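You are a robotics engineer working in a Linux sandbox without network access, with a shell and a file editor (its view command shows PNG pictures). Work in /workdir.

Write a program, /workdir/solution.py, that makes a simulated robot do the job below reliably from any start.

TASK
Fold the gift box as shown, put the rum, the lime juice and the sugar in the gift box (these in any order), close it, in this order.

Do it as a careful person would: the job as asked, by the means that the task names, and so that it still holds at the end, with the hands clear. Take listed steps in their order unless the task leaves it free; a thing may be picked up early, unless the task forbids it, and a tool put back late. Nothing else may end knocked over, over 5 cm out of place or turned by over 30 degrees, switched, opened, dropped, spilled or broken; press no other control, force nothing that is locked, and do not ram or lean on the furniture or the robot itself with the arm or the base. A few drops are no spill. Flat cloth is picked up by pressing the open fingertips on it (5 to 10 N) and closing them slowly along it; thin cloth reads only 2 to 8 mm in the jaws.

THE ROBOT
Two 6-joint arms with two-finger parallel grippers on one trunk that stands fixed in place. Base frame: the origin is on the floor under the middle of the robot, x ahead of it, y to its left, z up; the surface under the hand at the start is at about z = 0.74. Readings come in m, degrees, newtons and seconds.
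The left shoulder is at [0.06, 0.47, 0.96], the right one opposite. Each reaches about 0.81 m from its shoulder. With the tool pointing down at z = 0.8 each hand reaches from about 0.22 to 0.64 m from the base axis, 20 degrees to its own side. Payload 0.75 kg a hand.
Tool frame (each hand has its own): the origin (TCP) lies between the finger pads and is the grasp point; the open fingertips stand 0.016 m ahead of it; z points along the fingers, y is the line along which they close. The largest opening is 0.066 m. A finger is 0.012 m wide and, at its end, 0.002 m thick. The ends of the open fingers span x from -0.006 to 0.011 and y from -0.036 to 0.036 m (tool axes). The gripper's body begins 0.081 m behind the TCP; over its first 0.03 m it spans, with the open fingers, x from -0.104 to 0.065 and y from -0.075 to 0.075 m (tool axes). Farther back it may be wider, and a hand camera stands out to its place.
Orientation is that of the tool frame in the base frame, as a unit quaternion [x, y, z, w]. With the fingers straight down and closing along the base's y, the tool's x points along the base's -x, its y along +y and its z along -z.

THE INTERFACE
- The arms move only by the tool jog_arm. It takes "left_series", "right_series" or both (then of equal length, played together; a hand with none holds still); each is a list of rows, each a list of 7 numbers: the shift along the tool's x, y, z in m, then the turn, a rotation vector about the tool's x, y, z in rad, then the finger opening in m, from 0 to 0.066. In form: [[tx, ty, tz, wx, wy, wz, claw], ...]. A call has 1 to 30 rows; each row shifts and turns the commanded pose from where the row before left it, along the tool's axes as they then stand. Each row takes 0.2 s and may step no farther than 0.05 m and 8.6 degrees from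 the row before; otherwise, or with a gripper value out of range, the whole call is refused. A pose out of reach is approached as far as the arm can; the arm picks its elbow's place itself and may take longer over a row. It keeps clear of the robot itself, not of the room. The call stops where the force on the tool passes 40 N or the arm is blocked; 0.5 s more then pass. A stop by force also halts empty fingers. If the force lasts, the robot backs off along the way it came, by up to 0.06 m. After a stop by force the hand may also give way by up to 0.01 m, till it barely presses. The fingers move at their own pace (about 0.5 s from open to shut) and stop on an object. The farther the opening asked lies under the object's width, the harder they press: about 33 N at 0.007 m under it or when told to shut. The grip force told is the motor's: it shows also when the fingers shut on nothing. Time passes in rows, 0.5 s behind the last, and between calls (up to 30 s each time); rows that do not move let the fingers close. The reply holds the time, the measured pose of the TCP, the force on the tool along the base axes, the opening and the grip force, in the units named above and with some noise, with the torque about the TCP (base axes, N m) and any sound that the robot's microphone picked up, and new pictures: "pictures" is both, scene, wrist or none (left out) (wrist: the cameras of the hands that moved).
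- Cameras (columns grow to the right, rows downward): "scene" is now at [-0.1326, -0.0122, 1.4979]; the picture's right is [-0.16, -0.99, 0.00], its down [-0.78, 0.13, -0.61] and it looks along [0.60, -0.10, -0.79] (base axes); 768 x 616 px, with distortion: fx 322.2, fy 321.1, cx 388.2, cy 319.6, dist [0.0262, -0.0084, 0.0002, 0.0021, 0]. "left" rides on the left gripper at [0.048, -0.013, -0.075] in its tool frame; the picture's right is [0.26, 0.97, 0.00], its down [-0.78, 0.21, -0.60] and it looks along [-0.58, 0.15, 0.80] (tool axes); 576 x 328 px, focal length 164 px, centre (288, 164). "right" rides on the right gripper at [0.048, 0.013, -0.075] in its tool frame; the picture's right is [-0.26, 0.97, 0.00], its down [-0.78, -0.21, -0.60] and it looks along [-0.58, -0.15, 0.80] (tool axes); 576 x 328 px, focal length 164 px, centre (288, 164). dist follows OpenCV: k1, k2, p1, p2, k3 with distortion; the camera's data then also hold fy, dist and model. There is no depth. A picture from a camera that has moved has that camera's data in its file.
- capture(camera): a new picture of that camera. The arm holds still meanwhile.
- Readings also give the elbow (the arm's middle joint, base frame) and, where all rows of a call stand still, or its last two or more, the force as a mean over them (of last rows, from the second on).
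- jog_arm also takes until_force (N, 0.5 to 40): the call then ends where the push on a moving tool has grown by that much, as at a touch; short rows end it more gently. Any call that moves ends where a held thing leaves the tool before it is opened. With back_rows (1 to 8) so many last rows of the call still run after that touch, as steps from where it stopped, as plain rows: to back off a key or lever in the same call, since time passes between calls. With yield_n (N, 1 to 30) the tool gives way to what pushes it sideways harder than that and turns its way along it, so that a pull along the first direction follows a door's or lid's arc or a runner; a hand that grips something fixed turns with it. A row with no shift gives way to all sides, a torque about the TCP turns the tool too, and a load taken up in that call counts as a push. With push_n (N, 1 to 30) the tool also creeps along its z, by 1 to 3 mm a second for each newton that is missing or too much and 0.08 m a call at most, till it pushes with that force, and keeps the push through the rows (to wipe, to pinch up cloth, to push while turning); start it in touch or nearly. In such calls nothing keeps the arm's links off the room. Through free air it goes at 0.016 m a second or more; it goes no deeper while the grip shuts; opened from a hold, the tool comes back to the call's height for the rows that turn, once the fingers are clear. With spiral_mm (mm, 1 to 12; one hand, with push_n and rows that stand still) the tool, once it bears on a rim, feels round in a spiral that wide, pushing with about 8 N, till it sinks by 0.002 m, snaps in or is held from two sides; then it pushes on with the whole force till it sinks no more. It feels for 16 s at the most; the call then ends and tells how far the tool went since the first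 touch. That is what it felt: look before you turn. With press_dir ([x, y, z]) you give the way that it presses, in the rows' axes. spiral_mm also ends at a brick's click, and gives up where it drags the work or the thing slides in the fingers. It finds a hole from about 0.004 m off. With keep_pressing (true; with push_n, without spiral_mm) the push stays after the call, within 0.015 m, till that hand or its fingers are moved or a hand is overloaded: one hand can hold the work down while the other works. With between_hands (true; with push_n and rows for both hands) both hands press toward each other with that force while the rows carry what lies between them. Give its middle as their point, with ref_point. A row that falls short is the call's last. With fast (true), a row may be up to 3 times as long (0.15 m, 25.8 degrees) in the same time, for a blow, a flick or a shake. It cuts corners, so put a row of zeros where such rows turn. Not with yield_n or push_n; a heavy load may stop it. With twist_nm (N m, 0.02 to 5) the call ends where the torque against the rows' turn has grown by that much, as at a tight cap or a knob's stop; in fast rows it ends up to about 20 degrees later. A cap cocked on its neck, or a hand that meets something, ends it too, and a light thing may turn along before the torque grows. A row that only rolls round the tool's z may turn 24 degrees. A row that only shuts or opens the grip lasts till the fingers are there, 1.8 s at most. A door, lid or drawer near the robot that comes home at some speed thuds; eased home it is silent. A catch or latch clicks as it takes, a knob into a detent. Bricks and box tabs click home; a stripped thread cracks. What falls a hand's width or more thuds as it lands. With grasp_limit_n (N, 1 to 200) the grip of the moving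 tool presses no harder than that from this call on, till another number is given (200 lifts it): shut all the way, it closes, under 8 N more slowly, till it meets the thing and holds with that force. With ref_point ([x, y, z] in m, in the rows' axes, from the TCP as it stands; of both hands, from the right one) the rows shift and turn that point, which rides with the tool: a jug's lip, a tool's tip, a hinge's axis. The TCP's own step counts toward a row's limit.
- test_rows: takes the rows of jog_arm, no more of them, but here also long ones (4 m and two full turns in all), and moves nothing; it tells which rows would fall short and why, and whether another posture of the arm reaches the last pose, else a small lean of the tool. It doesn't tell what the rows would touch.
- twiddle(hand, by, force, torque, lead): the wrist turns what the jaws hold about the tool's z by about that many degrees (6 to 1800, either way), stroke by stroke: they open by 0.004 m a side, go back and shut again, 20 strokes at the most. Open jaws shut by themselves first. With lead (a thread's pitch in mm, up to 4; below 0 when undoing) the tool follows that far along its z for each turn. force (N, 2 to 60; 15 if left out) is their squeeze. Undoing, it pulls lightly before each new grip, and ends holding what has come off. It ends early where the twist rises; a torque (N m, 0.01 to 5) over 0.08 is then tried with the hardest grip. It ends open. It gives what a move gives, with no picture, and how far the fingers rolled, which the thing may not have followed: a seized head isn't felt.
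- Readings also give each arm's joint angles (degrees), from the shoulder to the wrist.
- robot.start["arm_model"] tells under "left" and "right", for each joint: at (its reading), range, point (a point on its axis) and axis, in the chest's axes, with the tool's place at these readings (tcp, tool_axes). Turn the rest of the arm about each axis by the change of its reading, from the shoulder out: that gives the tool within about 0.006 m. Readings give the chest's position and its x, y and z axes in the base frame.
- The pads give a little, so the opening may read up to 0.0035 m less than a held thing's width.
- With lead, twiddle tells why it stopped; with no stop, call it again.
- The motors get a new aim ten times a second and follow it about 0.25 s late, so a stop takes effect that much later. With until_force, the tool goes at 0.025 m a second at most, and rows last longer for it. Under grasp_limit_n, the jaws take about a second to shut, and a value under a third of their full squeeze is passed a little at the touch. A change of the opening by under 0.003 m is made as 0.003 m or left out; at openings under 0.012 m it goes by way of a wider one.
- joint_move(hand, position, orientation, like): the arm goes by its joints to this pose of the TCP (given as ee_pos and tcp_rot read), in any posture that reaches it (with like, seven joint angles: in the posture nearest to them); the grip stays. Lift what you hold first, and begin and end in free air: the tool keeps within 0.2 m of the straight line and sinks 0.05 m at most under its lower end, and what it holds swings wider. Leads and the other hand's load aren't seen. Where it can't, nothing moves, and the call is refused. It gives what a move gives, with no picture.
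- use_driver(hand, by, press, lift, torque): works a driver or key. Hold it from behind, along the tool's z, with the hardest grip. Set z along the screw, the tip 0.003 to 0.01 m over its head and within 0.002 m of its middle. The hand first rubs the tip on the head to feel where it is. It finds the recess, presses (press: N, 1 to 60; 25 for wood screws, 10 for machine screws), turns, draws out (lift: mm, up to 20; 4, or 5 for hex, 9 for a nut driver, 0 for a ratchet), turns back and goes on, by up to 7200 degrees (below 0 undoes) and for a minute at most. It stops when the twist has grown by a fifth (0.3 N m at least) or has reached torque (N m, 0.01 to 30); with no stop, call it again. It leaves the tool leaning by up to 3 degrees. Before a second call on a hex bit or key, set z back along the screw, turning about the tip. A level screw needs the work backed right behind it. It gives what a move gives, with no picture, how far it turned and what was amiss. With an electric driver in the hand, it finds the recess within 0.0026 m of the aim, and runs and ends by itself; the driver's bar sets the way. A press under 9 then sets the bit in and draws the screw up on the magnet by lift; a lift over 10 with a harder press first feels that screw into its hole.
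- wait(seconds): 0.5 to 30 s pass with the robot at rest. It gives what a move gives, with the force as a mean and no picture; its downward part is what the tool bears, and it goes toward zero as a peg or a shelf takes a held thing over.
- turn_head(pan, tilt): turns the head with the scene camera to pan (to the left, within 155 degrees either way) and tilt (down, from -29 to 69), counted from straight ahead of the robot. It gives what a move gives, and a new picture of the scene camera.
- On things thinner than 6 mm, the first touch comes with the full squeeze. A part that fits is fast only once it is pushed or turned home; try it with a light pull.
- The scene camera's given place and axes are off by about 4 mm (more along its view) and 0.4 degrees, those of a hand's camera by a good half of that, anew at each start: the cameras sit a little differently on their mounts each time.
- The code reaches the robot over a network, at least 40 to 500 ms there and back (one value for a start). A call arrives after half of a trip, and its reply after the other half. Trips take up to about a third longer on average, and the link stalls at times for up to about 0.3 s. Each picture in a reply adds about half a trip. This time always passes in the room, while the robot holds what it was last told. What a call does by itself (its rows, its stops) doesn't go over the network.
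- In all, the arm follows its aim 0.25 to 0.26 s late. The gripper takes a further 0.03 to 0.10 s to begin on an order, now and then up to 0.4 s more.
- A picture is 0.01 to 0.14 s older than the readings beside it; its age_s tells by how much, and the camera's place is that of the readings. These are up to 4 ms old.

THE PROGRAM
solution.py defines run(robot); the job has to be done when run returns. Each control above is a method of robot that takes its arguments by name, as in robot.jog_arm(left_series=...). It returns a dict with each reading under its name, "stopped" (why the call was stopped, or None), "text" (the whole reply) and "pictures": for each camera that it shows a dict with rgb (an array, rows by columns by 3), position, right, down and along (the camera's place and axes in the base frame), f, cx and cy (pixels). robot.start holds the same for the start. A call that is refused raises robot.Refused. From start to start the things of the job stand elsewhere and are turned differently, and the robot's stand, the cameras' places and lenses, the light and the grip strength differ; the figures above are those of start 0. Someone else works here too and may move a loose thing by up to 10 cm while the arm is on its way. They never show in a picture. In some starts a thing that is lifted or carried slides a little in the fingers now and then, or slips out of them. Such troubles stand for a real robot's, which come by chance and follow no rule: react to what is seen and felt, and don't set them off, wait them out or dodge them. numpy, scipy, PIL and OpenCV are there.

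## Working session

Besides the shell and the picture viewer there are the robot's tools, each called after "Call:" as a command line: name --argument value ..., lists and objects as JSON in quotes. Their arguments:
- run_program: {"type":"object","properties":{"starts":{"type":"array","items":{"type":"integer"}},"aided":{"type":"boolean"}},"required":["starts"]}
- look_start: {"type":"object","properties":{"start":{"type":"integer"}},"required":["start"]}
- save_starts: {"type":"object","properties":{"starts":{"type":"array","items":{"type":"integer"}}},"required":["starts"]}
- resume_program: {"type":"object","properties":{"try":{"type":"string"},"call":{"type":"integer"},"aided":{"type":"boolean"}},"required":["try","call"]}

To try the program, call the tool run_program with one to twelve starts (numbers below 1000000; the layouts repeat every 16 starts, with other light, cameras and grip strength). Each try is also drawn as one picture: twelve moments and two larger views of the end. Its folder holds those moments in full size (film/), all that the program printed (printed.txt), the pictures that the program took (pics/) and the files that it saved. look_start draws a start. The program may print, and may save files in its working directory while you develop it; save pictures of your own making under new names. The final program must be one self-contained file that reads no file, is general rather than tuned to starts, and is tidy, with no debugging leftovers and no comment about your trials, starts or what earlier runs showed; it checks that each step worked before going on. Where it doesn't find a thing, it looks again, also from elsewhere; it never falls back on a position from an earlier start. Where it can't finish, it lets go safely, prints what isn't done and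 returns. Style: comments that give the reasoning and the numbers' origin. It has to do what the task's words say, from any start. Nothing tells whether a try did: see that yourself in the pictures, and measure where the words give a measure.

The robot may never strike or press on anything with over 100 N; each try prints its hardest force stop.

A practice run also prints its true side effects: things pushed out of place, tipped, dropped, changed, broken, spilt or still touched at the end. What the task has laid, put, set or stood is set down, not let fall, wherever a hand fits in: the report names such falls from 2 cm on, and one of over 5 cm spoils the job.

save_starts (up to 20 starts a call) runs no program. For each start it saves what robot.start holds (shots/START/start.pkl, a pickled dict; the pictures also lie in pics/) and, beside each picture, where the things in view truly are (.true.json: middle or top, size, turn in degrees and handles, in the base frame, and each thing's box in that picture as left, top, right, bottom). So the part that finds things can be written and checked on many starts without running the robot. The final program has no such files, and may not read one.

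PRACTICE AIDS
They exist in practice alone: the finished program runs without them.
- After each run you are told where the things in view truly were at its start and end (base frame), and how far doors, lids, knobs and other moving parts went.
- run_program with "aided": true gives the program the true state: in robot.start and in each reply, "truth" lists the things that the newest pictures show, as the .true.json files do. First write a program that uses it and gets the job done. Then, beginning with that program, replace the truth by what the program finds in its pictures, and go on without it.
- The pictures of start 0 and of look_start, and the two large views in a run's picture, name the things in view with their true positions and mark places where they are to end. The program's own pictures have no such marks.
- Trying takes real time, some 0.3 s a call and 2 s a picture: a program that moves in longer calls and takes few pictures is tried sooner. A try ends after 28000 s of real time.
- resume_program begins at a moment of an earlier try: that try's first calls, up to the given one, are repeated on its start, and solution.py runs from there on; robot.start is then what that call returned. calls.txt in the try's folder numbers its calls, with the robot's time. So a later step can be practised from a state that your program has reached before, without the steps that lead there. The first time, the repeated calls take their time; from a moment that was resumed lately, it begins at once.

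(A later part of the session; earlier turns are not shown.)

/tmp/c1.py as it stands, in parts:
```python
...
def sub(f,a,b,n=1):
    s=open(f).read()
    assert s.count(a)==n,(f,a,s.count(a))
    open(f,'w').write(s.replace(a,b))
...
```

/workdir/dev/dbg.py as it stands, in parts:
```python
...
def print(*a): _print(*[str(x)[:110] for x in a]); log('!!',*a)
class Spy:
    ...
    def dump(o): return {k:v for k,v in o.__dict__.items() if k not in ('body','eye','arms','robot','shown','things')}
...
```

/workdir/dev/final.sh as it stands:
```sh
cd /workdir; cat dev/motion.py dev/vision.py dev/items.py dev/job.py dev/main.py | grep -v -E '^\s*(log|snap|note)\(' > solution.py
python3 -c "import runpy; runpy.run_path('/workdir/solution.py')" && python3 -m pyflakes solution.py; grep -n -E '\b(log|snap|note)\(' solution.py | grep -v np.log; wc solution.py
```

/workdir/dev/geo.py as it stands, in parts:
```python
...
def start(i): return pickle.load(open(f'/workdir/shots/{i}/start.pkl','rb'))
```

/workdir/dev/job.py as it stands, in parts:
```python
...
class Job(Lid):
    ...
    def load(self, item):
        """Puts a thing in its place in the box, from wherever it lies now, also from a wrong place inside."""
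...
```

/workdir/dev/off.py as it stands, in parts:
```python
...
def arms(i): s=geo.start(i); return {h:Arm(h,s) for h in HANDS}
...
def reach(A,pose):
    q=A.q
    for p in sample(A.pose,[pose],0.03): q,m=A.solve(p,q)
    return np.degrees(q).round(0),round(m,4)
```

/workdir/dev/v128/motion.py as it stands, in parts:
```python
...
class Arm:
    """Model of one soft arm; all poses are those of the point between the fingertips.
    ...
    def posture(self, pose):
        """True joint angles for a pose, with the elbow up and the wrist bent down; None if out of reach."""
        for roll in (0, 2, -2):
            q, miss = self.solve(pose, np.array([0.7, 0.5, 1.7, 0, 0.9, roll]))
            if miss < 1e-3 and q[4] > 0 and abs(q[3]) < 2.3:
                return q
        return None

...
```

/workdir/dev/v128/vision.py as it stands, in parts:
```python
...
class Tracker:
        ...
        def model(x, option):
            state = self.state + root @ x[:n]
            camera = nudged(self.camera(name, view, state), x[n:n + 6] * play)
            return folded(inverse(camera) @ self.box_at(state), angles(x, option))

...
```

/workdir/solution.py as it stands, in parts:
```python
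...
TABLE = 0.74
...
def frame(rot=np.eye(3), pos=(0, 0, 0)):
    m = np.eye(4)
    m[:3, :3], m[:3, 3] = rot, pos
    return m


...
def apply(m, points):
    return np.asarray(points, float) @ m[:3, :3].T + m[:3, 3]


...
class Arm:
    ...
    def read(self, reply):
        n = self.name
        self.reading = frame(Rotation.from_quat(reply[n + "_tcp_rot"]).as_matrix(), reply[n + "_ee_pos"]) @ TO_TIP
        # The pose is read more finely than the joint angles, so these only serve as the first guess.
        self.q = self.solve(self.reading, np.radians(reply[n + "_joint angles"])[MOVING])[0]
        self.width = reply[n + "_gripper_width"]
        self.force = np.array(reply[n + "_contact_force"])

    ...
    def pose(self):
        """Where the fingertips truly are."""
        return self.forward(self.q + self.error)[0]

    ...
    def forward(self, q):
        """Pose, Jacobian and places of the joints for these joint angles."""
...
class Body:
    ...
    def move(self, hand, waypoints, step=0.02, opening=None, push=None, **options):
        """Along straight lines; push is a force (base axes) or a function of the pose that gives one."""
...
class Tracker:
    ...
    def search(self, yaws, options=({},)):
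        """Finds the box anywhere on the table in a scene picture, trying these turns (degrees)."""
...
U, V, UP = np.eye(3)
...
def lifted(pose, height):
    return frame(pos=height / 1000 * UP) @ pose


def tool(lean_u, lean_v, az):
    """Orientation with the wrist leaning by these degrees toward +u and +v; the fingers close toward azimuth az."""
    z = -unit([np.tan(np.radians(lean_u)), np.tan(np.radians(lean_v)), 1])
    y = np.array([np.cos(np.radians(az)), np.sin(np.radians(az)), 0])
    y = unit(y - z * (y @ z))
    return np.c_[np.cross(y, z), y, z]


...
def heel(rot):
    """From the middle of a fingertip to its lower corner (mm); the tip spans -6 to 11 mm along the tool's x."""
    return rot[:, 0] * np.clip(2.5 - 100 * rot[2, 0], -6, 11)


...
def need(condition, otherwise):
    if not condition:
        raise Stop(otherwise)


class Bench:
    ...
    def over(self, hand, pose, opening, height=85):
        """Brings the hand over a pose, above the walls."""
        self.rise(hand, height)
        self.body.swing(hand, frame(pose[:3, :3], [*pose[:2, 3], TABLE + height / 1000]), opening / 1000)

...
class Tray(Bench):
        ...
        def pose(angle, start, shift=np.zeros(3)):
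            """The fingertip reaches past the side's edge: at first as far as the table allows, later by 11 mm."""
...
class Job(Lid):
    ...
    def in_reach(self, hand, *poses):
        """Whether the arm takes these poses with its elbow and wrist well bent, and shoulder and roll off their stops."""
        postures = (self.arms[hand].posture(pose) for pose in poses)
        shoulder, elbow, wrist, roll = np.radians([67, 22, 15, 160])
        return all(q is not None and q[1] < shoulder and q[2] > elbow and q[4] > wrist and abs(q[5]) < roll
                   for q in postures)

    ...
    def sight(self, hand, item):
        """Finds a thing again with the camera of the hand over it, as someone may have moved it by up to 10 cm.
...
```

```bash
cd /workdir; sed -n 1650,1957p solution.py
```

```text
        self.look("scene", self.states)
        need(sum(now()) > 130 and self.lid_shut(), "the lid doesn't stay shut")


class Job(Lid):
    """Handles the things, and runs the steps."""

    def __init__(self, robot):
        super().__init__(robot)
        self.done, self.things = set(), {}

    def survey(self, item):
        """Finds a thing with the scene camera, with the hands moved out of the way if need be."""
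        for x, y in ((0.33, 0.42), (0.25, 0.25), (0.27, 0.62), (0.5, 0.6)):
            for hand in HANDS:
                self.park(hand, x, y)
            view = self.eye.capture("scene")
            camera = self.eye.camera("scene", view, self.eye.state)
            halves = [item.find(view, camera, (0.515, s * 0.33), (0.305, 0.33)) for s in (1, -1)]
            score, pose = max(halves, key=lambda found: found[0])
            if score > item.sure:
                self.things[item] = pose
                return
        raise Stop(f"the {item.name} isn't found")

    def in_reach(self, hand, *poses):
        """Whether the arm takes these poses with its elbow and wrist well bent, and shoulder and roll off their stops."""
        postures = (self.arms[hand].posture(pose) for pose in poses)
        shoulder, elbow, wrist, roll = np.radians([67, 22, 15, 160])
        return all(q is not None and q[1] < shoulder and q[2] > elbow and q[4] > wrist and abs(q[5]) < roll
                   for q in postures)

    @staticmethod
    def grip_on(item, lean, az):
        """The fingers' pose in the thing's axes: by its heavy part, 12 mm down its sides."""
        return frame(tool(0, lean, az), np.array([0, -10 * bool(item.marks), item.height - 12]) / 1000)

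    def sight(self, hand, item):
        """Finds a thing again with the camera of the hand over it, as someone may have moved it by up to 10 cm.

        Tells whether it lies about where it was thought to."""
        pose, view = self.things[item], self.eye.capture(hand)
        camera = self.eye.camera(hand, view, self.eye.state)
        score, seen = item.refine(view, camera, pose)
        if score < item.sure:
            score, seen = item.find(view, camera, pose[:2, 3], (0.12, 0.12), pose[2, 3])
        if score < item.least:
            # Sunlight can bleach a thing for this camera. Once the scene camera has found it here again, that has to do.
            need(self.attempt, f"the {item.name} isn't under the hand")
            return True
        if not item.marks and gap(seen, pose)[1] > 90:
            seen = seen @ frame(spin(UP, 180))
        self.things[item], (shift, angle) = seen, gap(seen, pose)
        need(angle < 60, f"the {item.name} lies another way round")
        return shift < 0.02 and angle < 10

    def pick(self, hand, item, grip, opening=66):
        """Grips a thing, after a look at it from two heights; gives the fingers' pose in its axes."""
        body = self.body
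        self.over(hand, self.things[item] @ grip, opening, 110)
        for height in (95, 45):
            for _ in range(3):
                body.move(hand, [lifted(self.things[item] @ grip, height)], 0.015, grasp_limit_n=200)
                if self.sight(hand, item):
                    break
        pose = self.things[item]
        self.settle(hand, lifted(pose @ grip, 22), 0.002)
        body.move(hand, [pose @ grip], 0.005)
        # 22 N are many times the things' weight, and spare the sugar's carton.
        body.grip(hand, 0, 6, grasp_limit_n=22)
        need(self.holds(hand, item.width - 6, item.width + 4), f"the fingers missed the {item.name}")
        grip = frame(grip[:3, :3], [0, *(inverse(pose) @ self.arms[hand].pose)[1:3, 3]])
        body.carrying = hand, item, pose @ grip
        return grip

    def convey(self, hand, goal):
        """Along a straight line, turning about the upright the way round that the wrist allows."""
        arm = self.arms[hand]
        start, q = arm.aim, arm.goal + arm.error
        angle, end = yaw_of(goal @ inverse(start)), arm.posture(goal)
        need(end is not None, f"the {hand} hand can't reach {goal[:3, 3].round(3)}")
        wrist = (end - q)[[0, 5]] @ arm.axes[[0, 5], 2]
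        angle += 2 * np.pi * round((wrist - angle) / (2 * np.pi))
        turned = lambda s: frame(turn([0, 0, s * angle]) @ start[:3, :3], blend(start, goal, s)[:3, 3])
        self.body.move(hand, [turned(s) for s in np.linspace(0, 1, int(abs(angle) / 0.1) + 2)[1:-1]] + [goal], 0.015)

    def set_down(self, hand, item, pose):
        """Lowers the thing till it bears, and opens by just 7 mm, which keeps the fingers off walls and neighbours."""
        arm = self.arms[hand]
        for height in (26, 8):
            self.settle(hand, lifted(pose, height), 0.002)
        self.body.move(hand, [frame(pos=(pose[2, 3] - arm.pose[2, 3] - 0.0015) * UP) @ arm.aim] * 3, 0.004)
        need(self.holds(hand, item.width - 6, item.width + 4), f"the {item.name} slipped from the fingers")
        self.body.carrying = None
        self.body.grip(hand, item.width / 1000 + 0.007, 4, grasp_limit_n=200)
        self.body.move(hand, [lifted(pose, 25), lifted(pose, 75)], 0.008)

    def put_back(self):
        """A thing that is still in the fingers after a failure goes back to where it was taken from."""
        if self.body.carrying:
            hand, item, pose = self.body.carrying
            if self.holds(hand, item.width - 6, item.width + 4):
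                self.body.move(hand, [self.arms[hand].aim] * 2)
                if gap(self.arms[hand].pose, pose)[0] > 0.06:
                    self.rise(hand, 80)
                    self.convey(hand, lifted(pose, 66))
                self.set_down(hand, item, pose)

    def in_the_way(self, item, pose):
        """Whether the blank or the hands would meet a thing that lies here while the box is folded."""
        corners = apply(pose, item.corners)
        # The stretch of table that the blank (0.59 m long) and the hands at its ends take up at the work places.
        if ((corners[:, 0] < 0.575) & (corners[:, 1] > -0.41) & (corners[:, 1] < 0.385)).any():
            return True
        # The blank's outline with 15 mm to spare, on its way there.
        for s in np.linspace(0, 1, 6):
            u, v, _ = apply(inverse(blend(self.eye.box, self.first_place(), s)), corners).T * 1000
            if ((np.abs(u) < 160) & (v > -395) & (v < 225)).any() and s > 0:
                return True
        return False

    def rake(self, hand, item):
        """Draws a thing that no grip reaches toward the shoulder, with the shut fingertips pressed on its near end.

        From straight above the hand reaches 0.58 m from its shoulder, leaning toward it 0.75 m."""
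        shoulder = self.arms[hand].points[0] * [1, 1, 0]

        def way(share):
            """The fingertips' pose after this share of the way; it starts 14 mm inside the top's edge, short of a neck."""
            pose, half = self.things[item], np.array([item.width, item.length]) / 2 - 14
            near = np.clip(apply(inverse(pose), shoulder)[:2] * 1000, -half, [half[0], 5])
            out = apply(pose, [*near / 1000, 0]) * [1, 1, 0] - shoulder
            need(np.linalg.norm(out) > 0.53, f"the {item.name} is out of reach")
            reach, out = np.interp(share, [0, 1], [np.linalg.norm(out), 0.5]), unit(out)
            # These leans keep both the elbow and the wrist bent.
            lean = np.interp(reach, [0.5, 0.58, 0.7, 0.735, 0.75], [18, 28, 42, 50, 55])
            rot = spin(UP, np.degrees(np.arctan2(out[1], out[0]))) @ tool(-lean, 0, 90)
            return frame(rot, shoulder + reach * out + TABLE * UP + (item.height * UP - heel(rot)) / 1000)

        self.over(hand, way(0), 0, 90)
        for _ in range(3):
            self.body.move(hand, [lifted(way(0), 45)], 0.015, grasp_limit_n=200)
            if self.sight(hand, item):
                break
        self.settle(hand, lifted(way(0), 12), 0.002)
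        self.body.move(hand, [way(0)], 0.003, push=-3 * UP)
        self.body.press(hand, -6 * UP)
        need(self.arms[hand].pose[2, 3] > way(0)[2, 3] - item.height / 2000, f"the fingers missed the {item.name}")
        drag = 6 * (0.4 * unit((way(1) - way(0))[:3, 3]) - UP)
        self.body.move(hand, [way(share) for share in np.linspace(0, 1, 9)[1:]], 0.006, push=drag)
        self.body.move(hand, [lifted(way(1), 30)], 0.005)

    def shift(self, item):
        """Lays a thing on a free spot at the side, well in reach, or failing that draws it nearer."""
        pose = self.things[item]
        hand = "left" if pose[1, 3] > 0 else "right"
        others = [other[:2, 3] for thing, other in self.things.items() if thing is not item]
        goals = [spot(x, OWN[hand] * y, yaw) for x in np.arange(max(0.32, self.edge + 0.07), 0.54, 0.03)
                 for y in np.arange(0.44, 0.57, 0.02) for yaw in np.degrees(yaw_of(pose)) + np.arange(-90, 91, 30)]
        # Farther apart than the longest thing is long, no two can touch; 12 mm allow for the miss in setting down.
        free = lambda goal: all(np.linalg.norm(goal[:2, 3] - other) > 0.135 for other in others)
        goals = [g for g in goals if free(g) and not self.in_the_way(item, frame(pos=-OWN[hand] * 0.012 * V) @ g)]
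        goals.sort(key=lambda g: gap(g, pose) @ np.array([1, 0.001]))
        # Leaning farther than this, the gripper's body could meet the table.
        for lean, az in product((0, 12, -12, 24, -24, 36, -36), (0, 180)):
            grip = self.grip_on(item, lean, az)
            if self.in_reach(hand, pose @ grip, lifted(pose @ grip, 100)):
                way = lambda g: (lifted(blend(pose, g, s) @ grip, z) for s, z in ((1, 0), (1, 75), (0.25, 35), (0.5, 35)))
                goal = next((g for g in goals[:40] if self.in_reach(hand, *way(g))), None)
                if goal is not None:
                    break
        else:
            self.rake(hand, item)
            self.survey(item)
            return
        grip = self.pick(hand, item, grip)
        self.rise(hand, 45)
        self.convey(hand, lifted(goal @ grip, 35))
        self.set_down(hand, item, goal @ grip)
        self.things[item] = goal

    def clear_table(self):
        """Moves aside what would be in the way of the folding."""
        for item in ITEMS:
            self.survey(item)
        for _ in range(2 * len(ITEMS) + 1):
            blocking = [item for item in ITEMS if self.in_the_way(item, self.things[item])]
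            if not blocking:
                return
            self.shift(blocking[0])
            self.survey(blocking[0])
        raise Stop("a thing stays in the way")

    def turn_box(self):
        """Turns the open box to face the robot, so that both hands can come in low over its sides."""
        self.park("right")
        goal = spot(self.work_place()[0, 3], -0.02, 90)
        for _ in range(3):
            self.carry(goal)
            self.release("left", 25)
            self.park("left")
            self.eye.loosen(0.008, 0.08)
            self.look("scene")
            if gap(self.eye.box, goal)[0] < 0.02 and gap(self.eye.box, goal)[1] < 8:
                return
        raise Stop("the box doesn't turn")

    def load(self, item):
        """Puts a thing in its place in the box, from wherever it lies now, also from a wrong place inside."""
        self.survey(item)
        inside = np.abs((inverse(self.eye.box) @ self.things[item])[:2, 3]).max() < 0.1
        goal = lambda: self.eye.box @ item.place
        for _ in range(4):
            pose = lifted(self.things[item], 3 * inside)
            hand = "left" if pose[1, 3] > self.eye.box[1, 3] else "right"
            # A bottle can be gripped either way round; the sugar is alike at both ends, so it may be laid either way.
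            turns = ((0, 0), (180, 0)) if item.marks else ((0, 0), (0, 180))
            ways = [(self.grip_on(item, -8, az), flip) for az, flip in turns]
            ways = [(grip, flip) for grip, flip in ways if self.in_reach(
                hand, goal() @ grip, *(lifted(pose @ frame(spin(UP, flip)) @ grip, z) for z in (0, 100)))]
            if ways or inside:
                break
            self.shift(item)
        need(ways, f"the {item.name} is out of reach")
        grip, flip = min(ways, key=lambda way: inside * gap(pose @ frame(spin(UP, way[1])), goal())[1])
        self.things[item] = pose @ frame(spin(UP, flip))
        grip = self.pick(hand, item, grip, item.width + 11 if inside else 66)
        held = item.place @ grip
        beside = lambda u, z: self.at([u, 25, held[2, 3] * 1000 + z], held[:3, :3])
        # A thing may slip from the fingers, so it is carried 3 cm over the table and lifted only for the 53 mm wall.
        if inside:
            self.rise(hand, 78)
            self.convey(hand, lifted(goal() @ grip, 64))
        else:
            self.rise(hand, 45)
            self.convey(hand, beside(OWN[hand] * 230, 32))
            way = [beside(OWN[hand] * 185, 32), beside(OWN[hand] * 170, 64), beside(held[0, 3] * 1000, 64)]
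            self.body.move(hand, [*way, lifted(goal() @ grip, 64)], 0.012)
        self.body.move(hand, [lifted(goal() @ grip, 40)], 0.012)
        self.look(hand)
        self.set_down(hand, item, goal() @ grip)
        self.body.move(hand, [beside(held[0, 3] * 1000, 100)], 0.012)
        self.eye.loosen()
        view = self.eye.capture(hand)
        self.eye.look(hand, view)
        score, pose = item.refine(view, self.eye.camera(hand, view, self.eye.state), goal())
        self.body.move(hand, [beside(OWN[hand] * 185, 100)])
        # If the hand's camera doesn't show the thing in its place, the scene camera tells where it is.
        if score < item.least:
            self.survey(item)
            pose = self.things[item]
        u, v, _ = apply(inverse(self.eye.box) @ pose, item.corners).T * 1000
        # The wings and the flap come down within 5 mm of the walls; the open back wall leans out and will push a thing in.
        need(np.abs(u).max() < 85 and v.max() < 85 and v.min() > -104, f"the {item.name} isn't clear inside the box")
        self.things[item] = pose

    def steps(self):
        """The job, in order. Creasing the wings and the lid lays the back wall flat, so it is raised once more."""
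        return [("find the blank", self.locate),
                ("calibrate the hands", self.calibrate),
                ("clear the table", self.clear_table),
                *((f"fold the {SIDE[su]} side", partial(self.fold_side, su)) for su in (-1, 1)),
                ("tuck the front ears", partial(self.tuck_ears, 1)),
                ("tuck the back ears", partial(self.tuck_ears, -1)),
                ("fold the front wall", self.fold_front),
                *((f"crease the {SIDE[su]} back ear", partial(self.flatten_ear, su)) for su in SIDE),
                ("raise the back wall", self.raise_back_wall),
                *((f"fold the {SIDE[su]} wing", partial(self.fold_wing, su)) for su in SIDE),
                ("fold the flap", self.fold_flap),
                *((f"crease the {SIDE[su]} wing", partial(self.crease_wing, su)) for su in SIDE),
                ("crease the lid", self.crease_lid),
                ("raise the back wall again", self.raise_back_wall),
                ("turn the box", self.turn_box),
                *((f"put in the {item.name}", partial(self.load, item)) for item in ITEMS),
                ("close the box", self.close)]

    def retreat(self):
        """After a failure: sets down what is carried, lets go, and takes the hands away."""
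        try:
            self.put_back()
        except (Stop, self.robot.Refused) as stop:
            print("putting back:", stop)
        self.withdraw()

    def do(self, name, action, tries=8):
        """Tries a step till its checks pass; between tries the hands go away and the box is found anew."""
        self.states = [{}]
        for self.attempt in range(tries):
            try:
                if self.attempt:
                    self.locate()
                action()
                return True
            # A picture with nothing usable in it can also end in one of the numerical errors.
            except (Stop, self.robot.Refused, ValueError, IndexError, cv2.error) as stop:
                print(f"{name}: {stop}")
                self.retreat()
        return False


def run(robot):
    job = Job(robot)
    steps = job.steps()
    for i, (name, action) in enumerate(steps):
        if not job.do(name, action):
            print("Not done:", ", ".join(name for name, _ in steps[i:]))
            return
    print("The box is folded, filled and closed.")
```

```bash
cd /workdir; ls runs | grep 140_ ; sed -n 40,62p runs/140_start368/calls.txt | cut -c1-260; cat runs/140_start368/printed.txt | head -40
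```

```text
140_start358
140_start359
140_start360
140_start361
140_start362
140_start363
140_start364
140_start365
140_start366
140_start367
140_start368
140_start369
40 74.8 s capture
41 81.8 s jog_arm
42 82.7 s jog_arm
43 82.8 s capture
44 84.7 s jog_arm
45 84.9 s capture
46 88.3 s jog_arm
47 88.4 s capture
48 89.9 s jog_arm
49 90.1 s capture
50 91.6 s jog_arm
51 92.4 s jog_arm
52 94.6 s jog_arm
53 96.1 s jog_arm
54 97.7 s jog_arm
55 102.4 s jog_arm
56 103.5 s joint_move
57 104.7 s jog_arm
58 106.2 s jog_arm
59 107.5 s jog_arm
60 108.3 s joint_move
61 109.4 s turn_head
62 109.6 s capture
clear the table: the fingers missed the lime juice
clear the table: the fingers missed the lime juice
clear the table: the fingers missed the lime juice
clear the table: the fingers missed the lime juice
clear the table: the fingers missed the lime juice
clear the table: the fingers missed the lime juice
clear the table: the fingers missed the lime juice
clear the table: the fingers missed the lime juice
Not done: clear the table, fold the near side, fold the far side, tuck the front ears, tuck the back ears, fold the front wall, crease the far back ear, crease the near back ear, raise the back wall, fold the far wing, fold the near wing, fold the flap, crease the far wing, crease the near wing, crease the lid, raise the back wall again, turn the box, put in the sugar, put in the lime juice, put in the rum, close the box
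```

```bash
cd /workdir; cat dev/motion.py dev/vision.py dev/items.py dev/job.py | grep -v -E '^\s*(log|snap|note)\(' > /tmp/base.py
python3 - <<'E'
import pickle,glob
f=glob.glob('/workdir/shots/*/start.pkl')[0]
s=pickle.load(open(f,'rb'))
open('/tmp/model.txt','w').write(repr({k:s[k] for k in ('arm_model','chest position')}))
E
cp /tmp/base.py solution.py; cat >> solution.py <<E

MODEL=$(cat /tmp/model.txt)
E
cat >> solution.py <<'E'
def run(robot):
    st=dict(MODEL); st.update(robot.start)
    arm=Arm("right",st)
    print(arm.reading.round(3), np.degrees(arm.q).round(1), np.degrees(arm.limits).round(0).tolist())
    def test(pose):
        arm.command=arm.reading
        rows=arm.rows([pose])
        r=robot.test_rows(right_series=rows)
        return r["text"]
    p=arm.reading.copy()
    for z in (0.79,0.77,0.75):
        p[2,3]=z
        print(z, np.degrees(arm.posture(p)).round(0), test(p)[:500])
    for x in (0.22,0.24,0.26,0.28,0.30):
        p[0,3]=x
        print(x, np.degrees(arm.posture(p)).round(0), test(p)[:400])
E
python3 -c "import runpy; runpy.run_path('/workdir/solution.py')"
```

```text
(no output)
```

Call:
resume_program --try "140_start368" --call 49

```text
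start 368: the program ran to its end; ended at 91 s after 8 calls; force stops 0; side effects: none; picture: runs/142_start368/film.png
truly, at the start (base frame, m): gift box middle [0.375, -0.069, 0.741], turned -167.0 degrees; rum middle [0.313, 0.324, 0.751], turned 140.0 degrees; gift box inside top [0.375, -0.071, 0.743], turned -167.0 degrees; lime juice middle [0.274, -0.44, 0.75], turned -178.0 degrees; sugar middle [0.512, -0.509, 0.751], turned -35.0 degrees; gift box right front ear middle [0.232, 0.023, 0.741], turned to -0.0 degrees (shut 90.0, open 0.0); gift box front wall middle [0.347, 0.051, 0.741], turned to -0.0 degrees (shut 90.0, open 0.0); gift box right side middle [0.259, -0.096, 0.741], turned to 0.0 degrees (shut 90.0, open 0.0); gift box wall top middle [0.34, 0.08, 0.741], turned to -0.0 degrees (shut 90.0, open 0.0); gift box lid flap middle [0.454, -0.415, 0.741], turned to 0.0 degrees (shut 90.0, open 0.0); gift box inner wall middle [0.334, 0.108, 0.741], turned to -0.0 degrees (shut 90.0, open 0.0); gift box lid middle [0.429, -0.305, 0.741], turned to 0.0 degrees (shut 90.0, open 0.0); gift box right lid wing middle [0.324, -0.332, 0.741], turned to 0.0 degrees (shut 90.0, open 0.0); gift box left front ear middle [0.462, 0.076, 0.741], turned to -0.0 degrees (shut 90.0, open 0.0); gift box left lid wing middle [0.535, -0.284, 0.741], turned to 0.0 degrees (shut 90.0, open 0.0); gift box left side middle [0.49, -0.043, 0.741], turned to 0.0 degrees (shut 90.0, open 0.0)
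truly, at the end (base frame, m): gift box middle [0.375, -0.069, 0.741], turned -167.0 degrees; rum middle [0.313, 0.324, 0.751], turned 140.0 degrees; gift box inside top [0.375, -0.071, 0.743], turned -167.0 degrees; lime juice middle [0.238, -0.358, 0.75], turned -176.0 degrees; sugar middle [0.512, -0.509, 0.751], turned -35.0 degrees; gift box right lid wing middle [0.324, -0.332, 0.741], turned to 0.0 degrees (shut 90.0, open 0.0); gift box right back ear middle [0.287, -0.215, 0.741], turned to 0.0 degrees (shut 90.0, open 0.0); gift box lid middle [0.429, -0.305, 0.741], turned to 0.0 degrees (shut 90.0, open 0.0); gift box lid flap middle [0.454, -0.415, 0.741], turned to 0.0 degrees (shut 90.0, open 0.0); gift box back wall middle [0.402, -0.19, 0.741], turned to -0.0 degrees (shut 90.0, open 0.0); gift box right side middle [0.259, -0.096, 0.741], turned to 0.0 degrees (shut 90.0, open 0.0); gift box left lid wing middle [0.535, -0.284, 0.741], turned to 0.0 degrees (shut 90.0, open 0.0); gift box left back ear middle [0.517, -0.162, 0.741], turned to 0.0 degrees (shut 90.0, open 0.0); gift box right front ear middle [0.232, 0.023, 0.741], turned to -0.0 degrees (shut 90.0, open 0.0); gift box inner wall middle [0.334, 0.108, 0.741], turned to -0.0 degrees (shut 90.0, open 0.0); gift box left side middle [0.49, -0.043, 0.741], turned to 0.0 degrees (shut 90.0, open 0.0)
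truly, parts that move: gift box right front ear turns from 90 (shut) to 0 (open) degrees: -0 at the start, -0 to -0 on the way, -0 at the end; gift box front wall turns from 90 (shut) to 0 (open) degrees: -0 at the start, -0 to -0 on the way, -0 at the end; gift box right side turns from 90 (shut) to 0 (open) degrees: 0 at the start, 0 to 0 on the way, 0 at the end; gift box wall top turns from 90 (shut) to 0 (open) degrees: -0 at the start, -0 to -0 on the way, -0 at the end; gift box lid flap turns from 90 (shut) to 0 (open) degrees: 0 at the start, 0 to 0 on the way, 0 at the end; gift box inner wall turns from 90 (shut) to 0 (open) degrees: -0 at the start, -0 to -0 on the way, -0 at the end; gift box lid turns from 90 (shut) to 0 (open) degrees: 0 at the start, 0 to 0 on the way, 0 at the end; gift box right lid wing turns from 90 (shut) to 0 (open) degrees: 0 at the start, 0 to 0 on the way, 0 at the end
[[ 0.081 -0.997 -0.001  0.238]
 [-0.997 -0.081 -0.004 -0.353]
 [ 0.004  0.002 -1.     0.792]
 [ 0.     0.     0.     1.   ]] [ 33.6  -1.1 148.9  -0.4  32.4 -60.8] [[-175.0, 175.0], [-104.0, 70.0], [2.0, 178.0], [-175.0, 175.0], [-105.0, 126.0], [-197.0, 197.0]]
0.79 [ 34.  -1. 149.  -0.  32. -61.] every row is in reach
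0.77 [ 34.   4. 150.  -0.  26. -61.] every row is in reach
0.75 [ 34.   9. 150.  -1.  21. -61.] every row is in reach
0.22 [ 36.   8. 153.  -1.  19. -58.] right hand would fall short: row 1 (row 1: the arm would meet the robot's body; short by 0.032 m and 0.0 degrees; no clear posture reaches the last pose from here; it does with the tool turned by [-23.0, 20.0, 0.0] degrees about the base axes)
0.24 [ 33.  10. 150.  -1.  21. -61.] every row is in reach
0.26 [ 31.  11. 146.  -1.  23. -64.] every row is in reach
0.28 [ 28.  13. 143.  -1.  25. -66.] every row is in reach
0.3 [ 26.  15. 139.  -1.  27. -68.] every row is in reach
```

```bash
cd /workdir; cp /tmp/base.py solution.py; cat >> solution.py <<E

MODEL=$(cat /tmp/model.txt)
E
cat >> solution.py <<'E'
def run(robot):
    st=dict(MODEL); st.update(robot.start)
    arm=Arm("right",st)
    def test(pose):
        arm.command=arm.reading
        safe=pose.copy(); safe[0,3]=0.36
        rows=arm.rows([safe,pose])
        try: t=robot.test_rows(right_series=rows)["text"]
        except robot.Refused as e: return 'refused '+str(e)[:50]
        return None if 'every row' in t else t
    for y in (-0.22,-0.30,-0.36,-0.42,-0.48,-0.55):
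        for lean,az,z in ((0,0,0.75),(0,90,0.75),(0,0,0.85),(-20,0,0.75),(20,0,0.75),(20,90,0.75)):
            out=None
            for x in np.arange(0.30,0.13,-0.02):
                p=frame(tool(lean,0,az),[x,y,z]); q=arm.posture(p)
                if q is None: out=(x,'model none'); break
                t=test(p)
                if t:
                    m=re.search(r'\((row.*?); short by ([\d.]+)',t)
                    w=arm.forward(q)[2]
                    out=(round(x,2),np.degrees(q).round(0).tolist(),'wrist',w[4].round(3).tolist(),m and (m[1][:40],m[2])); break
            print(y,lean,az,z,out)
E
python3 -c "import runpy; runpy.run_path('/workdir/solution.py')"
```

```text
(no output)
```

Call:
resume_program --try "140_start368" --call 49

```text
start 368: the program ran to its end; ended at 104 s after 105 calls; force stops 0; side effects: none; picture: runs/143_start368/film.png
truly, at the start (base frame, m): gift box middle [0.375, -0.069, 0.741], turned -167.0 degrees; rum middle [0.313, 0.324, 0.751], turned 140.0 degrees; gift box inside top [0.375, -0.071, 0.743], turned -167.0 degrees; lime juice middle [0.274, -0.44, 0.75], turned -178.0 degrees; sugar middle [0.512, -0.509, 0.751], turned -35.0 degrees; gift box right front ear middle [0.232, 0.023, 0.741], turned to -0.0 degrees (shut 90.0, open 0.0); gift box front wall middle [0.347, 0.051, 0.741], turned to -0.0 degrees (shut 90.0, open 0.0); gift box right side middle [0.259, -0.096, 0.741], turned to 0.0 degrees (shut 90.0, open 0.0); gift box wall top middle [0.34, 0.08, 0.741], turned to -0.0 degrees (shut 90.0, open 0.0); gift box lid flap middle [0.454, -0.415, 0.741], turned to 0.0 degrees (shut 90.0, open 0.0); gift box inner wall middle [0.334, 0.108, 0.741], turned to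 -0.0 degrees (shut 90.0, open 0.0); gift box lid middle [0.429, -0.305, 0.741], turned to 0.0 degrees (shut 90.0, open 0.0); gift box right lid wing middle [0.324, -0.332, 0.741], turned to 0.0 degrees (shut 90.0, open 0.0); gift box left front ear middle [0.462, 0.076, 0.741], turned to -0.0 degrees (shut 90.0, open 0.0); gift box left lid wing middle [0.535, -0.284, 0.741], turned to 0.0 degrees (shut 90.0, open 0.0); gift box left side middle [0.49, -0.043, 0.741], turned to 0.0 degrees (shut 90.0, open 0.0)
truly, at the end (base frame, m): gift box middle [0.375, -0.069, 0.741], turned -167.0 degrees; rum middle [0.313, 0.324, 0.751], turned 140.0 degrees; gift box inside top [0.375, -0.071, 0.743], turned -167.0 degrees; lime juice middle [0.238, -0.358, 0.75], turned -176.0 degrees; sugar middle [0.512, -0.509, 0.751], turned -35.0 degrees; gift box right lid wing middle [0.324, -0.332, 0.741], turned to 0.0 degrees (shut 90.0, open 0.0); gift box right back ear middle [0.287, -0.215, 0.741], turned to 0.0 degrees (shut 90.0, open 0.0); gift box lid middle [0.429, -0.305, 0.741], turned to 0.0 degrees (shut 90.0, open 0.0); gift box lid flap middle [0.454, -0.415, 0.741], turned to 0.0 degrees (shut 90.0, open 0.0); gift box back wall middle [0.402, -0.19, 0.741], turned to -0.0 degrees (shut 90.0, open 0.0); gift box right side middle [0.259, -0.096, 0.741], turned to 0.0 degrees (shut 90.0, open 0.0); gift box left lid wing middle [0.535, -0.284, 0.741], turned to 0.0 degrees (shut 90.0, open 0.0); gift box left back ear middle [0.517, -0.162, 0.741], turned to 0.0 degrees (shut 90.0, open 0.0); gift box right front ear middle [0.232, 0.023, 0.741], turned to -0.0 degrees (shut 90.0, open 0.0); gift box inner wall middle [0.334, 0.108, 0.741], turned to -0.0 degrees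 (shut 90.0, open 0.0); gift box left side middle [0.49, -0.043, 0.741], turned to 0.0 degrees (shut 90.0, open 0.0)
truly, parts that move: gift box right front ear turns from 90 (shut) to 0 (open) degrees: -0 at the start, -0 to -0 on the way, -0 at the end; gift box front wall turns from 90 (shut) to 0 (open) degrees: -0 at the start, -0 to -0 on the way, -0 at the end; gift box right side turns from 90 (shut) to 0 (open) degrees: 0 at the start, 0 to 0 on the way, 0 at the end; gift box wall top turns from 90 (shut) to 0 (open) degrees: -0 at the start, -0 to -0 on the way, -0 at the end; gift box lid flap turns from 90 (shut) to 0 (open) degrees: 0 at the start, 0 to 0 on the way, 0 at the end; gift box inner wall turns from 90 (shut) to 0 (open) degrees: -0 at the start, -0 to -0 on the way, -0 at the end; gift box lid turns from 90 (shut) to 0 (open) degrees: 0 at the start, 0 to 0 on the way, 0 at the end; gift box right lid wing turns from 90 (shut) to 0 (open) degrees: 0 at the start, 0 to 0 on the way, 0 at the end
e s', '0.063'))
-0.42 0 90 0.75 (np.float64(0.2), [20.0, 3.0, 163.0, 0.0, 14.0, 20.0], 'wrist', [0.2, -0.42, 0.966], ("row 2: the arm would meet the robot's bo", '0.02'))
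-0.42 0 0 0.85 (np.float64(0.3), [12.0, -7.0, 139.0, 0.0, 48.0, 102.0], 'wrist', [0.3, -0.42, 1.066], ('row 1: joint 6 at its end (1 is at the s', '0.066'))
-0.42 -20 0 0.75 (np.float64(0.3), 'model none')
-0.42 20 0 0.75 (np.float64(0.3), [9.0, 23.0, 128.0, 4.0, 49.0, 96.0], 'wrist', [0.374, -0.42, 0.953], ('row 1: joint 6 at its end (1 is at the s', '0.082'))
-0.42 20 90 0.75 (np.float64(0.16), [16.0, 10.0, 156.0, 10.0, 33.0, 7.0], 'wrist', [0.234, -0.42, 0.953], ("row 2: the arm would meet the robot's bo", '0.022'))
-0.48 0 0 0.75 (np.float64(0.3), [-2.0, 12.0, 145.0, 0.0, 23.0, 87.0], 'wrist', [0.3, -0.48, 0.966], ('row 1: joint 6 at its end (1 is at the s', '0.084'))
-0.48 0 90 0.75 (np.float64(0.22), [-4.0, 4.0, 161.0, -0.0, 15.0, -4.0], 'wrist', [0.22, -0.48, 0.966], ("row 2: the arm would meet the robot's bo", '0.01'))
-0.48 0 0 0.85 (np.float64(0.3), [-2.0, -8.0, 140.0, 0.0, 48.0, 87.0], 'wrist', [0.3, -0.48, 1.066], ('row 1: joint 6 at its end (1 is at the s', '0.087'))
-0.48 -20 0 0.75 (np.float64(0.3), 'model none')
-0.48 20 0 0.75 (np.float64(0.3), [-2.0, 22.0, 129.0, -1.0, 49.0, 89.0], 'wrist', [0.374, -0.48, 0.953], ('row 1: joint 6 at its end (1 is at the s', '0.106'))
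-0.48 20 90 0.75 (np.float64(0.18), [-3.0, 11.0, 154.0, -2.0, 35.0, -1.0], 'wrist', [0.254, -0.48, 0.953], ("row 2: the arm would meet the robot's bo", '0.011'))
-0.55 0 0 0.75 (np.float64(0.3), [-18.0, 13.0, 142.0, 0.0, 25.0, 71.0], 'wrist', [0.3, -0.55, 0.966], ('row 1: joint 6 at its end (1 is at the s', '0.118'))
-0.55 0 90 0.75 (np.float64(0.2), [-30.0, 4.0, 160.0, -0.0, 16.0, -30.0], 'wrist', [0.2, -0.55, 0.966], ("row 2: the arm would meet the robot's bo", '0.024'))
-0.55 0 0 0.85 (np.float64(0.3), [-18.0, -6.0, 137.0, 0.0, 49.0, 71.0], 'wrist', [0.3, -0.55, 1.066], ('row 1: joint 6 at its end (1 is at the s', '0.121'))
-0.55 -20 0 0.75 (np.float64(0.3), [-26.0, 10.0, 156.0, 117.0, 10.0, -52.0], 'wrist', [0.226, -0.55, 0.953], ('row 2: joint 6 at its end (1 is at the s', '0.061'))
-0.55 20 0 0.75 (np.float64(0.3), [-14.0, 23.0, 127.0, -6.0, 50.0, 81.0], 'wrist', [0.374, -0.55, 0.953], ('row 1: joint 6 at its end (1 is at the s', '0.141'))
-0.55 20 90 0.75 (np.float64(0.18), [-22.0, 13.0, 151.0, -13.0, 36.0, -11.0], 'wrist', [0.254, -0.55, 0.953], ("row 2: the arm would meet the robot's bo", '0.006'))
```

```bash
cd /workdir; grep "robot's bo\|None" runs/143_start368/printed.txt | sed 's/np.float64//; s/("row .: the arm would meet the robot.s bo"//' | cut -c1-170; grep -n "plate" solution.py | head; cat /tmp/model.txt | head -c 1500
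```

```text
-0.22 0 90 0.75 ((0.18), [64.0, 16.0, 137.0, 0.0, 27.0, 64.0], 'wrist', [0.18, -0.22, 0.966], , '0.023'))
-0.22 20 90 0.75 ((0.16), [55.0, 21.0, 131.0, 25.0, 42.0, 35.0], 'wrist', [0.234, -0.22, 0.953], , '0.021'))
-0.3 0 90 0.75 ((0.2), [51.0, 10.0, 149.0, 0.0, 21.0, 50.0], 'wrist', [0.2, -0.3, 0.966], , '0.004'))
-0.3 20 90 0.75 ((0.16), [44.0, 15.0, 144.0, 23.0, 38.0, 24.0], 'wrist', [0.234, -0.3, 0.953], , '0.021'))
-0.36 0 90 0.75 ((0.2), [38.0, 6.0, 157.0, 0.0, 17.0, 38.0], 'wrist', [0.2, -0.36, 0.966], , '0.004'))
-0.36 -20 0 0.75 ((0.28), [37.0, 10.0, 156.0, -103.0, 12.0, -132.0], 'wrist', [0.206, -0.36, 0.953], , '0.005'))
-0.36 20 90 0.75 ((0.16), [32.0, 12.0, 152.0, 19.0, 35.0, 15.0], 'wrist', [0.234, -0.36, 0.953], , '0.022'))
-0.42 0 90 0.75 ((0.2), [20.0, 3.0, 163.0, 0.0, 14.0, 20.0], 'wrist', [0.2, -0.42, 0.966], , '0.02'))
-0.42 20 90 0.75 ((0.16), [16.0, 10.0, 156.0, 10.0, 33.0, 7.0], 'wrist', [0.234, -0.42, 0.953], , '0.022'))
-0.48 0 90 0.75 ((0.22), [-4.0, 4.0, 161.0, -0.0, 15.0, -4.0], 'wrist', [0.22, -0.48, 0.966], , '0.01'))
-0.48 20 90 0.75 ((0.18), [-3.0, 11.0, 154.0, -2.0, 35.0, -1.0], 'wrist', [0.254, -0.48, 0.953], , '0.011'))
-0.55 0 90 0.75 ((0.2), [-30.0, 4.0, 160.0, -0.0, 16.0, -30.0], 'wrist', [0.2, -0.55, 0.966], , '0.024'))
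-0.55 20 90 0.75 ((0.18), [-22.0, 13.0, 151.0, -13.0, 36.0, -11.0], 'wrist', [0.254, -0.55, 0.953], , '0.006'))
570:        self.state[BOX] = [0.4, 0, TABLE, 0]  # only gives the first search's template its perspective
664:        # The template reaches 110 cells (0.44 m) each way, more than the lid's end; it wants board inside and none round it.
744:    def templates(self, yaw, slant, cell):
778:        total = lambda a, kernel: cv2.matchTemplate(a, kernel.astype(np.float32), cv2.TM_CCORR)
789:        scores = np.array([[likeness(*pair) for pair in self.templates(yaw, slant, cell)] for yaw in yaws]).clip(0)
1077:        """The near side is folded farther out, where its ear lies on the table and the hand clears the robot's plate."""
{'arm_model': {'left': {'at': [41.44, 10.93, 0.0, 79.94, -0.01, 89.92, 41.33], 'range': [[-175.0, 175.0], [-104.0, 70.0], [0.0, 0.0], [2.0, 178.0], [-175.0, 175.0], [-105.0, 126.0], [-175.0, 175.0]], 'point': [[0.06, 0.47, -0.048], [0.06, 0.47, 0.0], [0.06, 0.47, 0.0], [0.1465, 0.3937, 0.2833], [0.2964, 0.2613, 0.2802], [0.3714, 0.1951, 0.2787], [0.3703, 0.1961, 0.174]], 'axis': [[0.0, 0.0, -1.0], [0.6618, 0.7497, 0.0], [0.0, 0.0, 0.0], [0.6618, 0.7497, 0.0], [-0.7496, 0.6617, 0.0151], [0.6618, 0.7497, 0.0002], [0.0102, -0.0093, 0.9999]], 'slides': [False, False, False, False, False, False, False], 'tcp': [0.3694, 0.197, 0.079], 'tool_axes': [[-1.0, 0.0009, 0.0095], [0.001, 1.0, 0.0093], [-0.0095, 0.0093, -0.9999]]}, 'right': {'at': [53.7, 25.49, 0.0, 62.23, -0.02, 93.07, 53.6], 'range': [[-175.0, 175.0], [-104.0, 70.0], [0.0, 0.0], [2.0, 178.0], [-175.0, 175.0], [-105.0, 126.0], [-175.0, 175.0]], 'point': [[0.06, -0.47, -0.0481], [0.06, -0.47, 0.0], [0.06, -0.47, 0.0], [0.1683, -0.3226, 0.2452], [0.2866, -0.1616, 0.2531], [0.3457, -0.081, 0.2571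], [0.3449, -0.0822, 0.1523]], 'axis': [[0.0, 0.0, 1.0], [-0.8059, 0.592, 0.0], [0.0, 0.0, 0.0], [-0.8059, 0.592, 0.0], [0.5915, 0.8053, 0.0397], [-0.8059, 0.592, -0.0004], [-0.0079, -0.0114, -0.9999]], 'slides': [False, False, False, False, False, False, False], 'tcp': [0.3442, -0.0833, 0.0573], 'tool_axes': [[-1.0, -0.0009, 0.0072], [-0.001, 0.9999, -0.0114], [-0.0071, -0.0114, -0.9999]]}}, 'chest position': [0.0001, -0.0001, 0.9599
```

```bash
cd /workdir; cp /tmp/base.py solution.py; cat >> solution.py <<E

MODEL=$(cat /tmp/model.txt)
E
cat >> solution.py <<'E'
def run(robot):
    import pickle
    st=dict(MODEL); st.update(robot.start)
    arm=Arm("right",st); out=[]
    for y,lean,az,z in product((-0.2,-0.35,-0.47,-0.58),(0,12,24),range(0,360,45),(0.75,)):
        safe=frame(tool(lean,0,az),[0.36,y,z]); q=arm.posture(safe)
        if q is None or abs(q[5])>2.8: continue
        path=[arm.forward(arm.q+s*(q-arm.q))[0] for s in np.linspace(0,1,7)[1:]]
        xs=np.arange(0.31,0.149,-0.01)
        path+=[frame(safe[:3,:3],[x,y,z]) for x in xs]
        arm.command=arm.reading
        try: t=robot.test_rows(right_series=arm.rows(path))["text"]
        except robot.Refused as e: t='refused '+str(e)[:50]
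        m=re.search(r'\(row (\d+): (.*?); short by ([\d.]+)',t)
        out.append((y,lean,az,z,(round(float(xs[int(m[1])-7]+float(m[3])),3) if int(m[1])>6 else None,m[2][:30]) if m else t[:40]))
    pickle.dump(out,open('probe.pkl','wb'))
E
python3 -c "import runpy; runpy.run_path('/workdir/solution.py')"
```

```text
(no output)
```

Call:
resume_program --try "140_start368" --call 49

```text
start 368: the program ran to its end; ended at 101 s after 86 calls; force stops 0; side effects: none; picture: runs/144_start368/film.png
truly, at the start (base frame, m): gift box middle [0.375, -0.069, 0.741], turned -167.0 degrees; rum middle [0.313, 0.324, 0.751], turned 140.0 degrees; gift box inside top [0.375, -0.071, 0.743], turned -167.0 degrees; lime juice middle [0.274, -0.44, 0.75], turned -178.0 degrees; sugar middle [0.512, -0.509, 0.751], turned -35.0 degrees; gift box right front ear middle [0.232, 0.023, 0.741], turned to -0.0 degrees (shut 90.0, open 0.0); gift box front wall middle [0.347, 0.051, 0.741], turned to -0.0 degrees (shut 90.0, open 0.0); gift box right side middle [0.259, -0.096, 0.741], turned to 0.0 degrees (shut 90.0, open 0.0); gift box wall top middle [0.34, 0.08, 0.741], turned to -0.0 degrees (shut 90.0, open 0.0); gift box lid flap middle [0.454, -0.415, 0.741], turned to 0.0 degrees (shut 90.0, open 0.0); gift box inner wall middle [0.334, 0.108, 0.741], turned to -0.0 degrees (shut 90.0, open 0.0); gift box lid middle [0.429, -0.305, 0.741], turned to 0.0 degrees (shut 90.0, open 0.0); gift box right lid wing middle [0.324, -0.332, 0.741], turned to 0.0 degrees (shut 90.0, open 0.0); gift box left front ear middle [0.462, 0.076, 0.741], turned to -0.0 degrees (shut 90.0, open 0.0); gift box left lid wing middle [0.535, -0.284, 0.741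], turned to 0.0 degrees (shut 90.0, open 0.0); gift box left side middle [0.49, -0.043, 0.741], turned to 0.0 degrees (shut 90.0, open 0.0)
truly, at the end (base frame, m): gift box middle [0.375, -0.069, 0.741], turned -167.0 degrees; rum middle [0.313, 0.324, 0.751], turned 140.0 degrees; gift box inside top [0.375, -0.071, 0.743], turned -167.0 degrees; lime juice middle [0.238, -0.358, 0.75], turned -176.0 degrees; sugar middle [0.512, -0.509, 0.751], turned -35.0 degrees; gift box right lid wing middle [0.324, -0.332, 0.741], turned to 0.0 degrees (shut 90.0, open 0.0); gift box right back ear middle [0.287, -0.215, 0.741], turned to 0.0 degrees (shut 90.0, open 0.0); gift box lid middle [0.429, -0.305, 0.741], turned to 0.0 degrees (shut 90.0, open 0.0); gift box lid flap middle [0.454, -0.415, 0.741], turned to 0.0 degrees (shut 90.0, open 0.0); gift box back wall middle [0.402, -0.19, 0.741], turned to -0.0 degrees (shut 90.0, open 0.0); gift box right side middle [0.259, -0.096, 0.741], turned to 0.0 degrees (shut 90.0, open 0.0); gift box left lid wing middle [0.535, -0.284, 0.741], turned to 0.0 degrees (shut 90.0, open 0.0); gift box left back ear middle [0.517, -0.162, 0.741], turned to 0.0 degrees (shut 90.0, open 0.0); gift box right front ear middle [0.232, 0.023, 0.741], turned to -0.0 degrees (shut 90.0, open 0.0); gift box inner wall middle [0.334, 0.108, 0.741], turned to -0.0 degrees (shut 90.0, open 0.0); gift box left side middle [0.49, -0.043, 0.741], turned to 0.0 degrees (shut 90.0, open 0.0)
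truly, parts that move: gift box right front ear turns from 90 (shut) to 0 (open) degrees: -0 at the start, -0 to -0 on the way, -0 at the end; gift box front wall turns from 90 (shut) to 0 (open) degrees: -0 at the start, -0 to -0 on the way, -0 at the end; gift box right side turns from 90 (shut) to 0 (open) degrees: 0 at the start, 0 to 0 on the way, 0 at the end; gift box wall top turns from 90 (shut) to 0 (open) degrees: -0 at the start, -0 to -0 on the way, -0 at the end; gift box lid flap turns from 90 (shut) to 0 (open) degrees: 0 at the start, 0 to 0 on the way, 0 at the end; gift box inner wall turns from 90 (shut) to 0 (open) degrees: -0 at the start, -0 to -0 on the way, -0 at the end; gift box lid turns from 90 (shut) to 0 (open) degrees: 0 at the start, 0 to 0 on the way, 0 at the end; gift box right lid wing turns from 90 (shut) to 0 (open) degrees: 0 at the start, 0 to 0 on the way, 0 at the end
```

```bash
cd /workdir; python3 - <<'E'
import pickle,glob
out=pickle.load(open(glob.glob('runs/144_start368/**/probe.pkl',recursive=True)[0],'rb'))
for y in (-0.2,-0.35,-0.47,-0.58):
  for lean in (0,12,24):
    print(y,lean,' '.join('%d:%s%s'%(o[2],o[4][0],'' if 'body' in o[4][1] or 'bod' in o[4][1] or 'meet' in o[4][1] else '('+o[4][1][:8]+')') if not isinstance(o[4],str) else '%d:%s'%(o[2],o[4][:8]) for o in out if o[0]==y and o[1]==lean))
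E
grep -h -i "edge" runs/*/printed.txt | head -20
```

```text
-0.2 0 0:0.235 45:0.237 90:0.202 135:0.236 180:0.235 225:0.235 270:0.201
-0.2 12 0:0.22 45:0.22 90:0.189 135:0.22 180:0.22 225:0.22 270:0.187
-0.2 24 0:0.205 45:0.204 90:0.178 135:0.204 180:0.206 225:0.202 270:0.175
-0.35 0 0:0.235 45:0.238 90:0.204 135:0.236 180:0.235 225:0.236 270:0.202 315:0.248
-0.35 12 0:0.221 45:0.221 90:0.189 135:0.221 180:0.22 225:0.22 315:0.22
-0.35 24 0:0.206 45:0.205 90:0.179 135:0.205 180:0.207 225:0.204 315:0.204
-0.47 0 0:0.245 45:0.238 90:0.231 135:0.238 180:0.24 225:0.245 315:0.251
-0.47 12 0:0.224 45:0.223 90:0.21 135:0.22 180:0.22 225:0.22 315:0.223
-0.47 24 0:0.207 45:0.205 90:0.185 135:0.205 180:0.209 225:0.205 315:0.205
-0.58 0 0:0.237 45:0.239 90:0.205 135:0.239 180:0.238 225:0.256 270:0.239 315:0.237
-0.58 12 0:0.222 45:0.223 90:0.19 135:0.222 180:0.222 225:0.225 315:0.221
-0.58 24 0:0.209 45:0.206 90:0.18 135:0.206 180:0.208 225:0.204 315:0.205
edge [-143.9   37.4    2.9]
edge [-147.1  -13.4    2.1] F [-10.4  10.1   8.7] e [-1.4  1.1 -0.1 -0.2] box [1.3 1.8] -170.0 0.0
edge [-145.1   -9.2   -1. ]
edge [-146.1   13.8   -0.7]
edge [-145.1    9.6   -0.6]
edge [-113.3  150.5   -0.5]
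edge [  6.9 206.   -0.2]
fold the near side: the side's edge slipped from the finger
fold the near side: the side's edge slipped from the finger
fold the near side: the side's edge slipped from the finger
fold the near side: the side's edge slipped from the finger
fold the near side: the side's edge slipped from the finger
fold the near side: the side's edge slipped from the finger
fold the near side: the side's edge slipped from the finger
fold the near side: the side's edge slipped from the finger
fold the near side: the side's edge slipped from the finger
fold the near side: the side's edge slipped from the finger
fold the near side: the side's edge slipped from the finger
fold the far side: the side's edge slipped from the finger
fold the far side: the side's edge slipped from the finger
```

```bash
cd /workdir; python3 - <<'E'
exec(open('/tmp/c1.py').read())
sub(J,'''        """Whether the arm takes these poses with its elbow and wrist well bent, and shoulder and roll off their stops."""
        postures = (self.arms[hand].posture(pose) for pose in poses)
''','''        """Whether the arm takes these poses with its elbow and wrist well bent, and shoulder and roll off their stops."""
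        # The robot keeps the gripper's body, 0.08 m behind the tips, beyond x = 0.25; 15 mm allow for the joints' errors.
        if any(apply(pose, -0.08 * UP)[0] < 0.265 for pose in poses):
            return False
        postures = (self.arms[hand].posture(pose) for pose in poses)
''')
sub(J,'''                body.move(hand, [lifted(self.things[item] @ grip, height)], 0.015, grasp_limit_n=200)
                if self.sight(hand, item):
                    break
''','''                body.move(hand, [lifted(self.things[item] @ grip, height)], 0.015, grasp_limit_n=200)
                if self.sight(hand, item):
                    break
                need(self.in_reach(hand, self.things[item] @ grip), f"the {item.name} now lies where this grip won't do")
''')
sub(J,'''        """Draws a thing that no grip reaches toward the shoulder, with the shut fingertips pressed on its near end.

        From straight above the hand reaches 0.58 m from its shoulder, leaning toward it 0.75 m."""
        shoulder = self.arms[hand].points[0] * [1, 1, 0]

        def way(share):
            """The fingertips' pose after this share of the way; it starts 14 mm inside the top's edge, short of a neck."""
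''','''        """Draws a thing that no grip reaches to where one does, with the shut fingertips pressed on its top.

        From straight above the hand reaches 0.58 m from its shoulder. Leaning toward it, it reaches 0.75 m, and
        leaning away by 20 degrees, it gets as near to the robot as x = 0.2."""
        shoulder = self.arms[hand].points[0] * [1, 1, 0]

        def outward(share):
            """The fingertips' pose after this share of the way from the thing's heavy part out to x = 0.31."""
            (x, y, _), rot = apply(self.things[item], -0.01 * V), tool(20, 0, 90)
            return frame(rot, [x + share * (0.31 - x), y, TABLE] + (item.height * UP - heel(rot)) / 1000)

        def inward(share):
            """The same on the way to the shoulder; it starts 14 mm inside the top's near edge, short of a neck."""
''')
sub(J,'''        self.over(hand, way(0), 0, 90)
''','''        way = outward if self.things[item][0, 3] < 0.29 else inward
        self.over(hand, way(0), 0, 90)
''')
sub(J,'''or failing that draws it nearer."""''','''or failing that draws it into reach."""''')
E
sh dev/final.sh; awk 'length>125' solution.py
python3 - <<'E'
import glob,json
xs=[]
for f in sorted(glob.glob('/workdir/shots/*/pics/*scene*.true.json')):
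    t=json.load(open(f))
    for o in (t if isinstance(t,list) else t.get('things',[])):
        if o.get('name') in('rum','lime juice','sugar'): xs.append((o['middle'][0],o['middle'][1],o['name'],f.split('/')[3]))
print(sorted(xs)[:12])
E
```

```text
  1968  13891 106656 solution.py
python3.13: No module named pyflakes
Traceback (most recent call last):
  File "<stdin>", line 6, in <module>
KeyError: 'middle'
```

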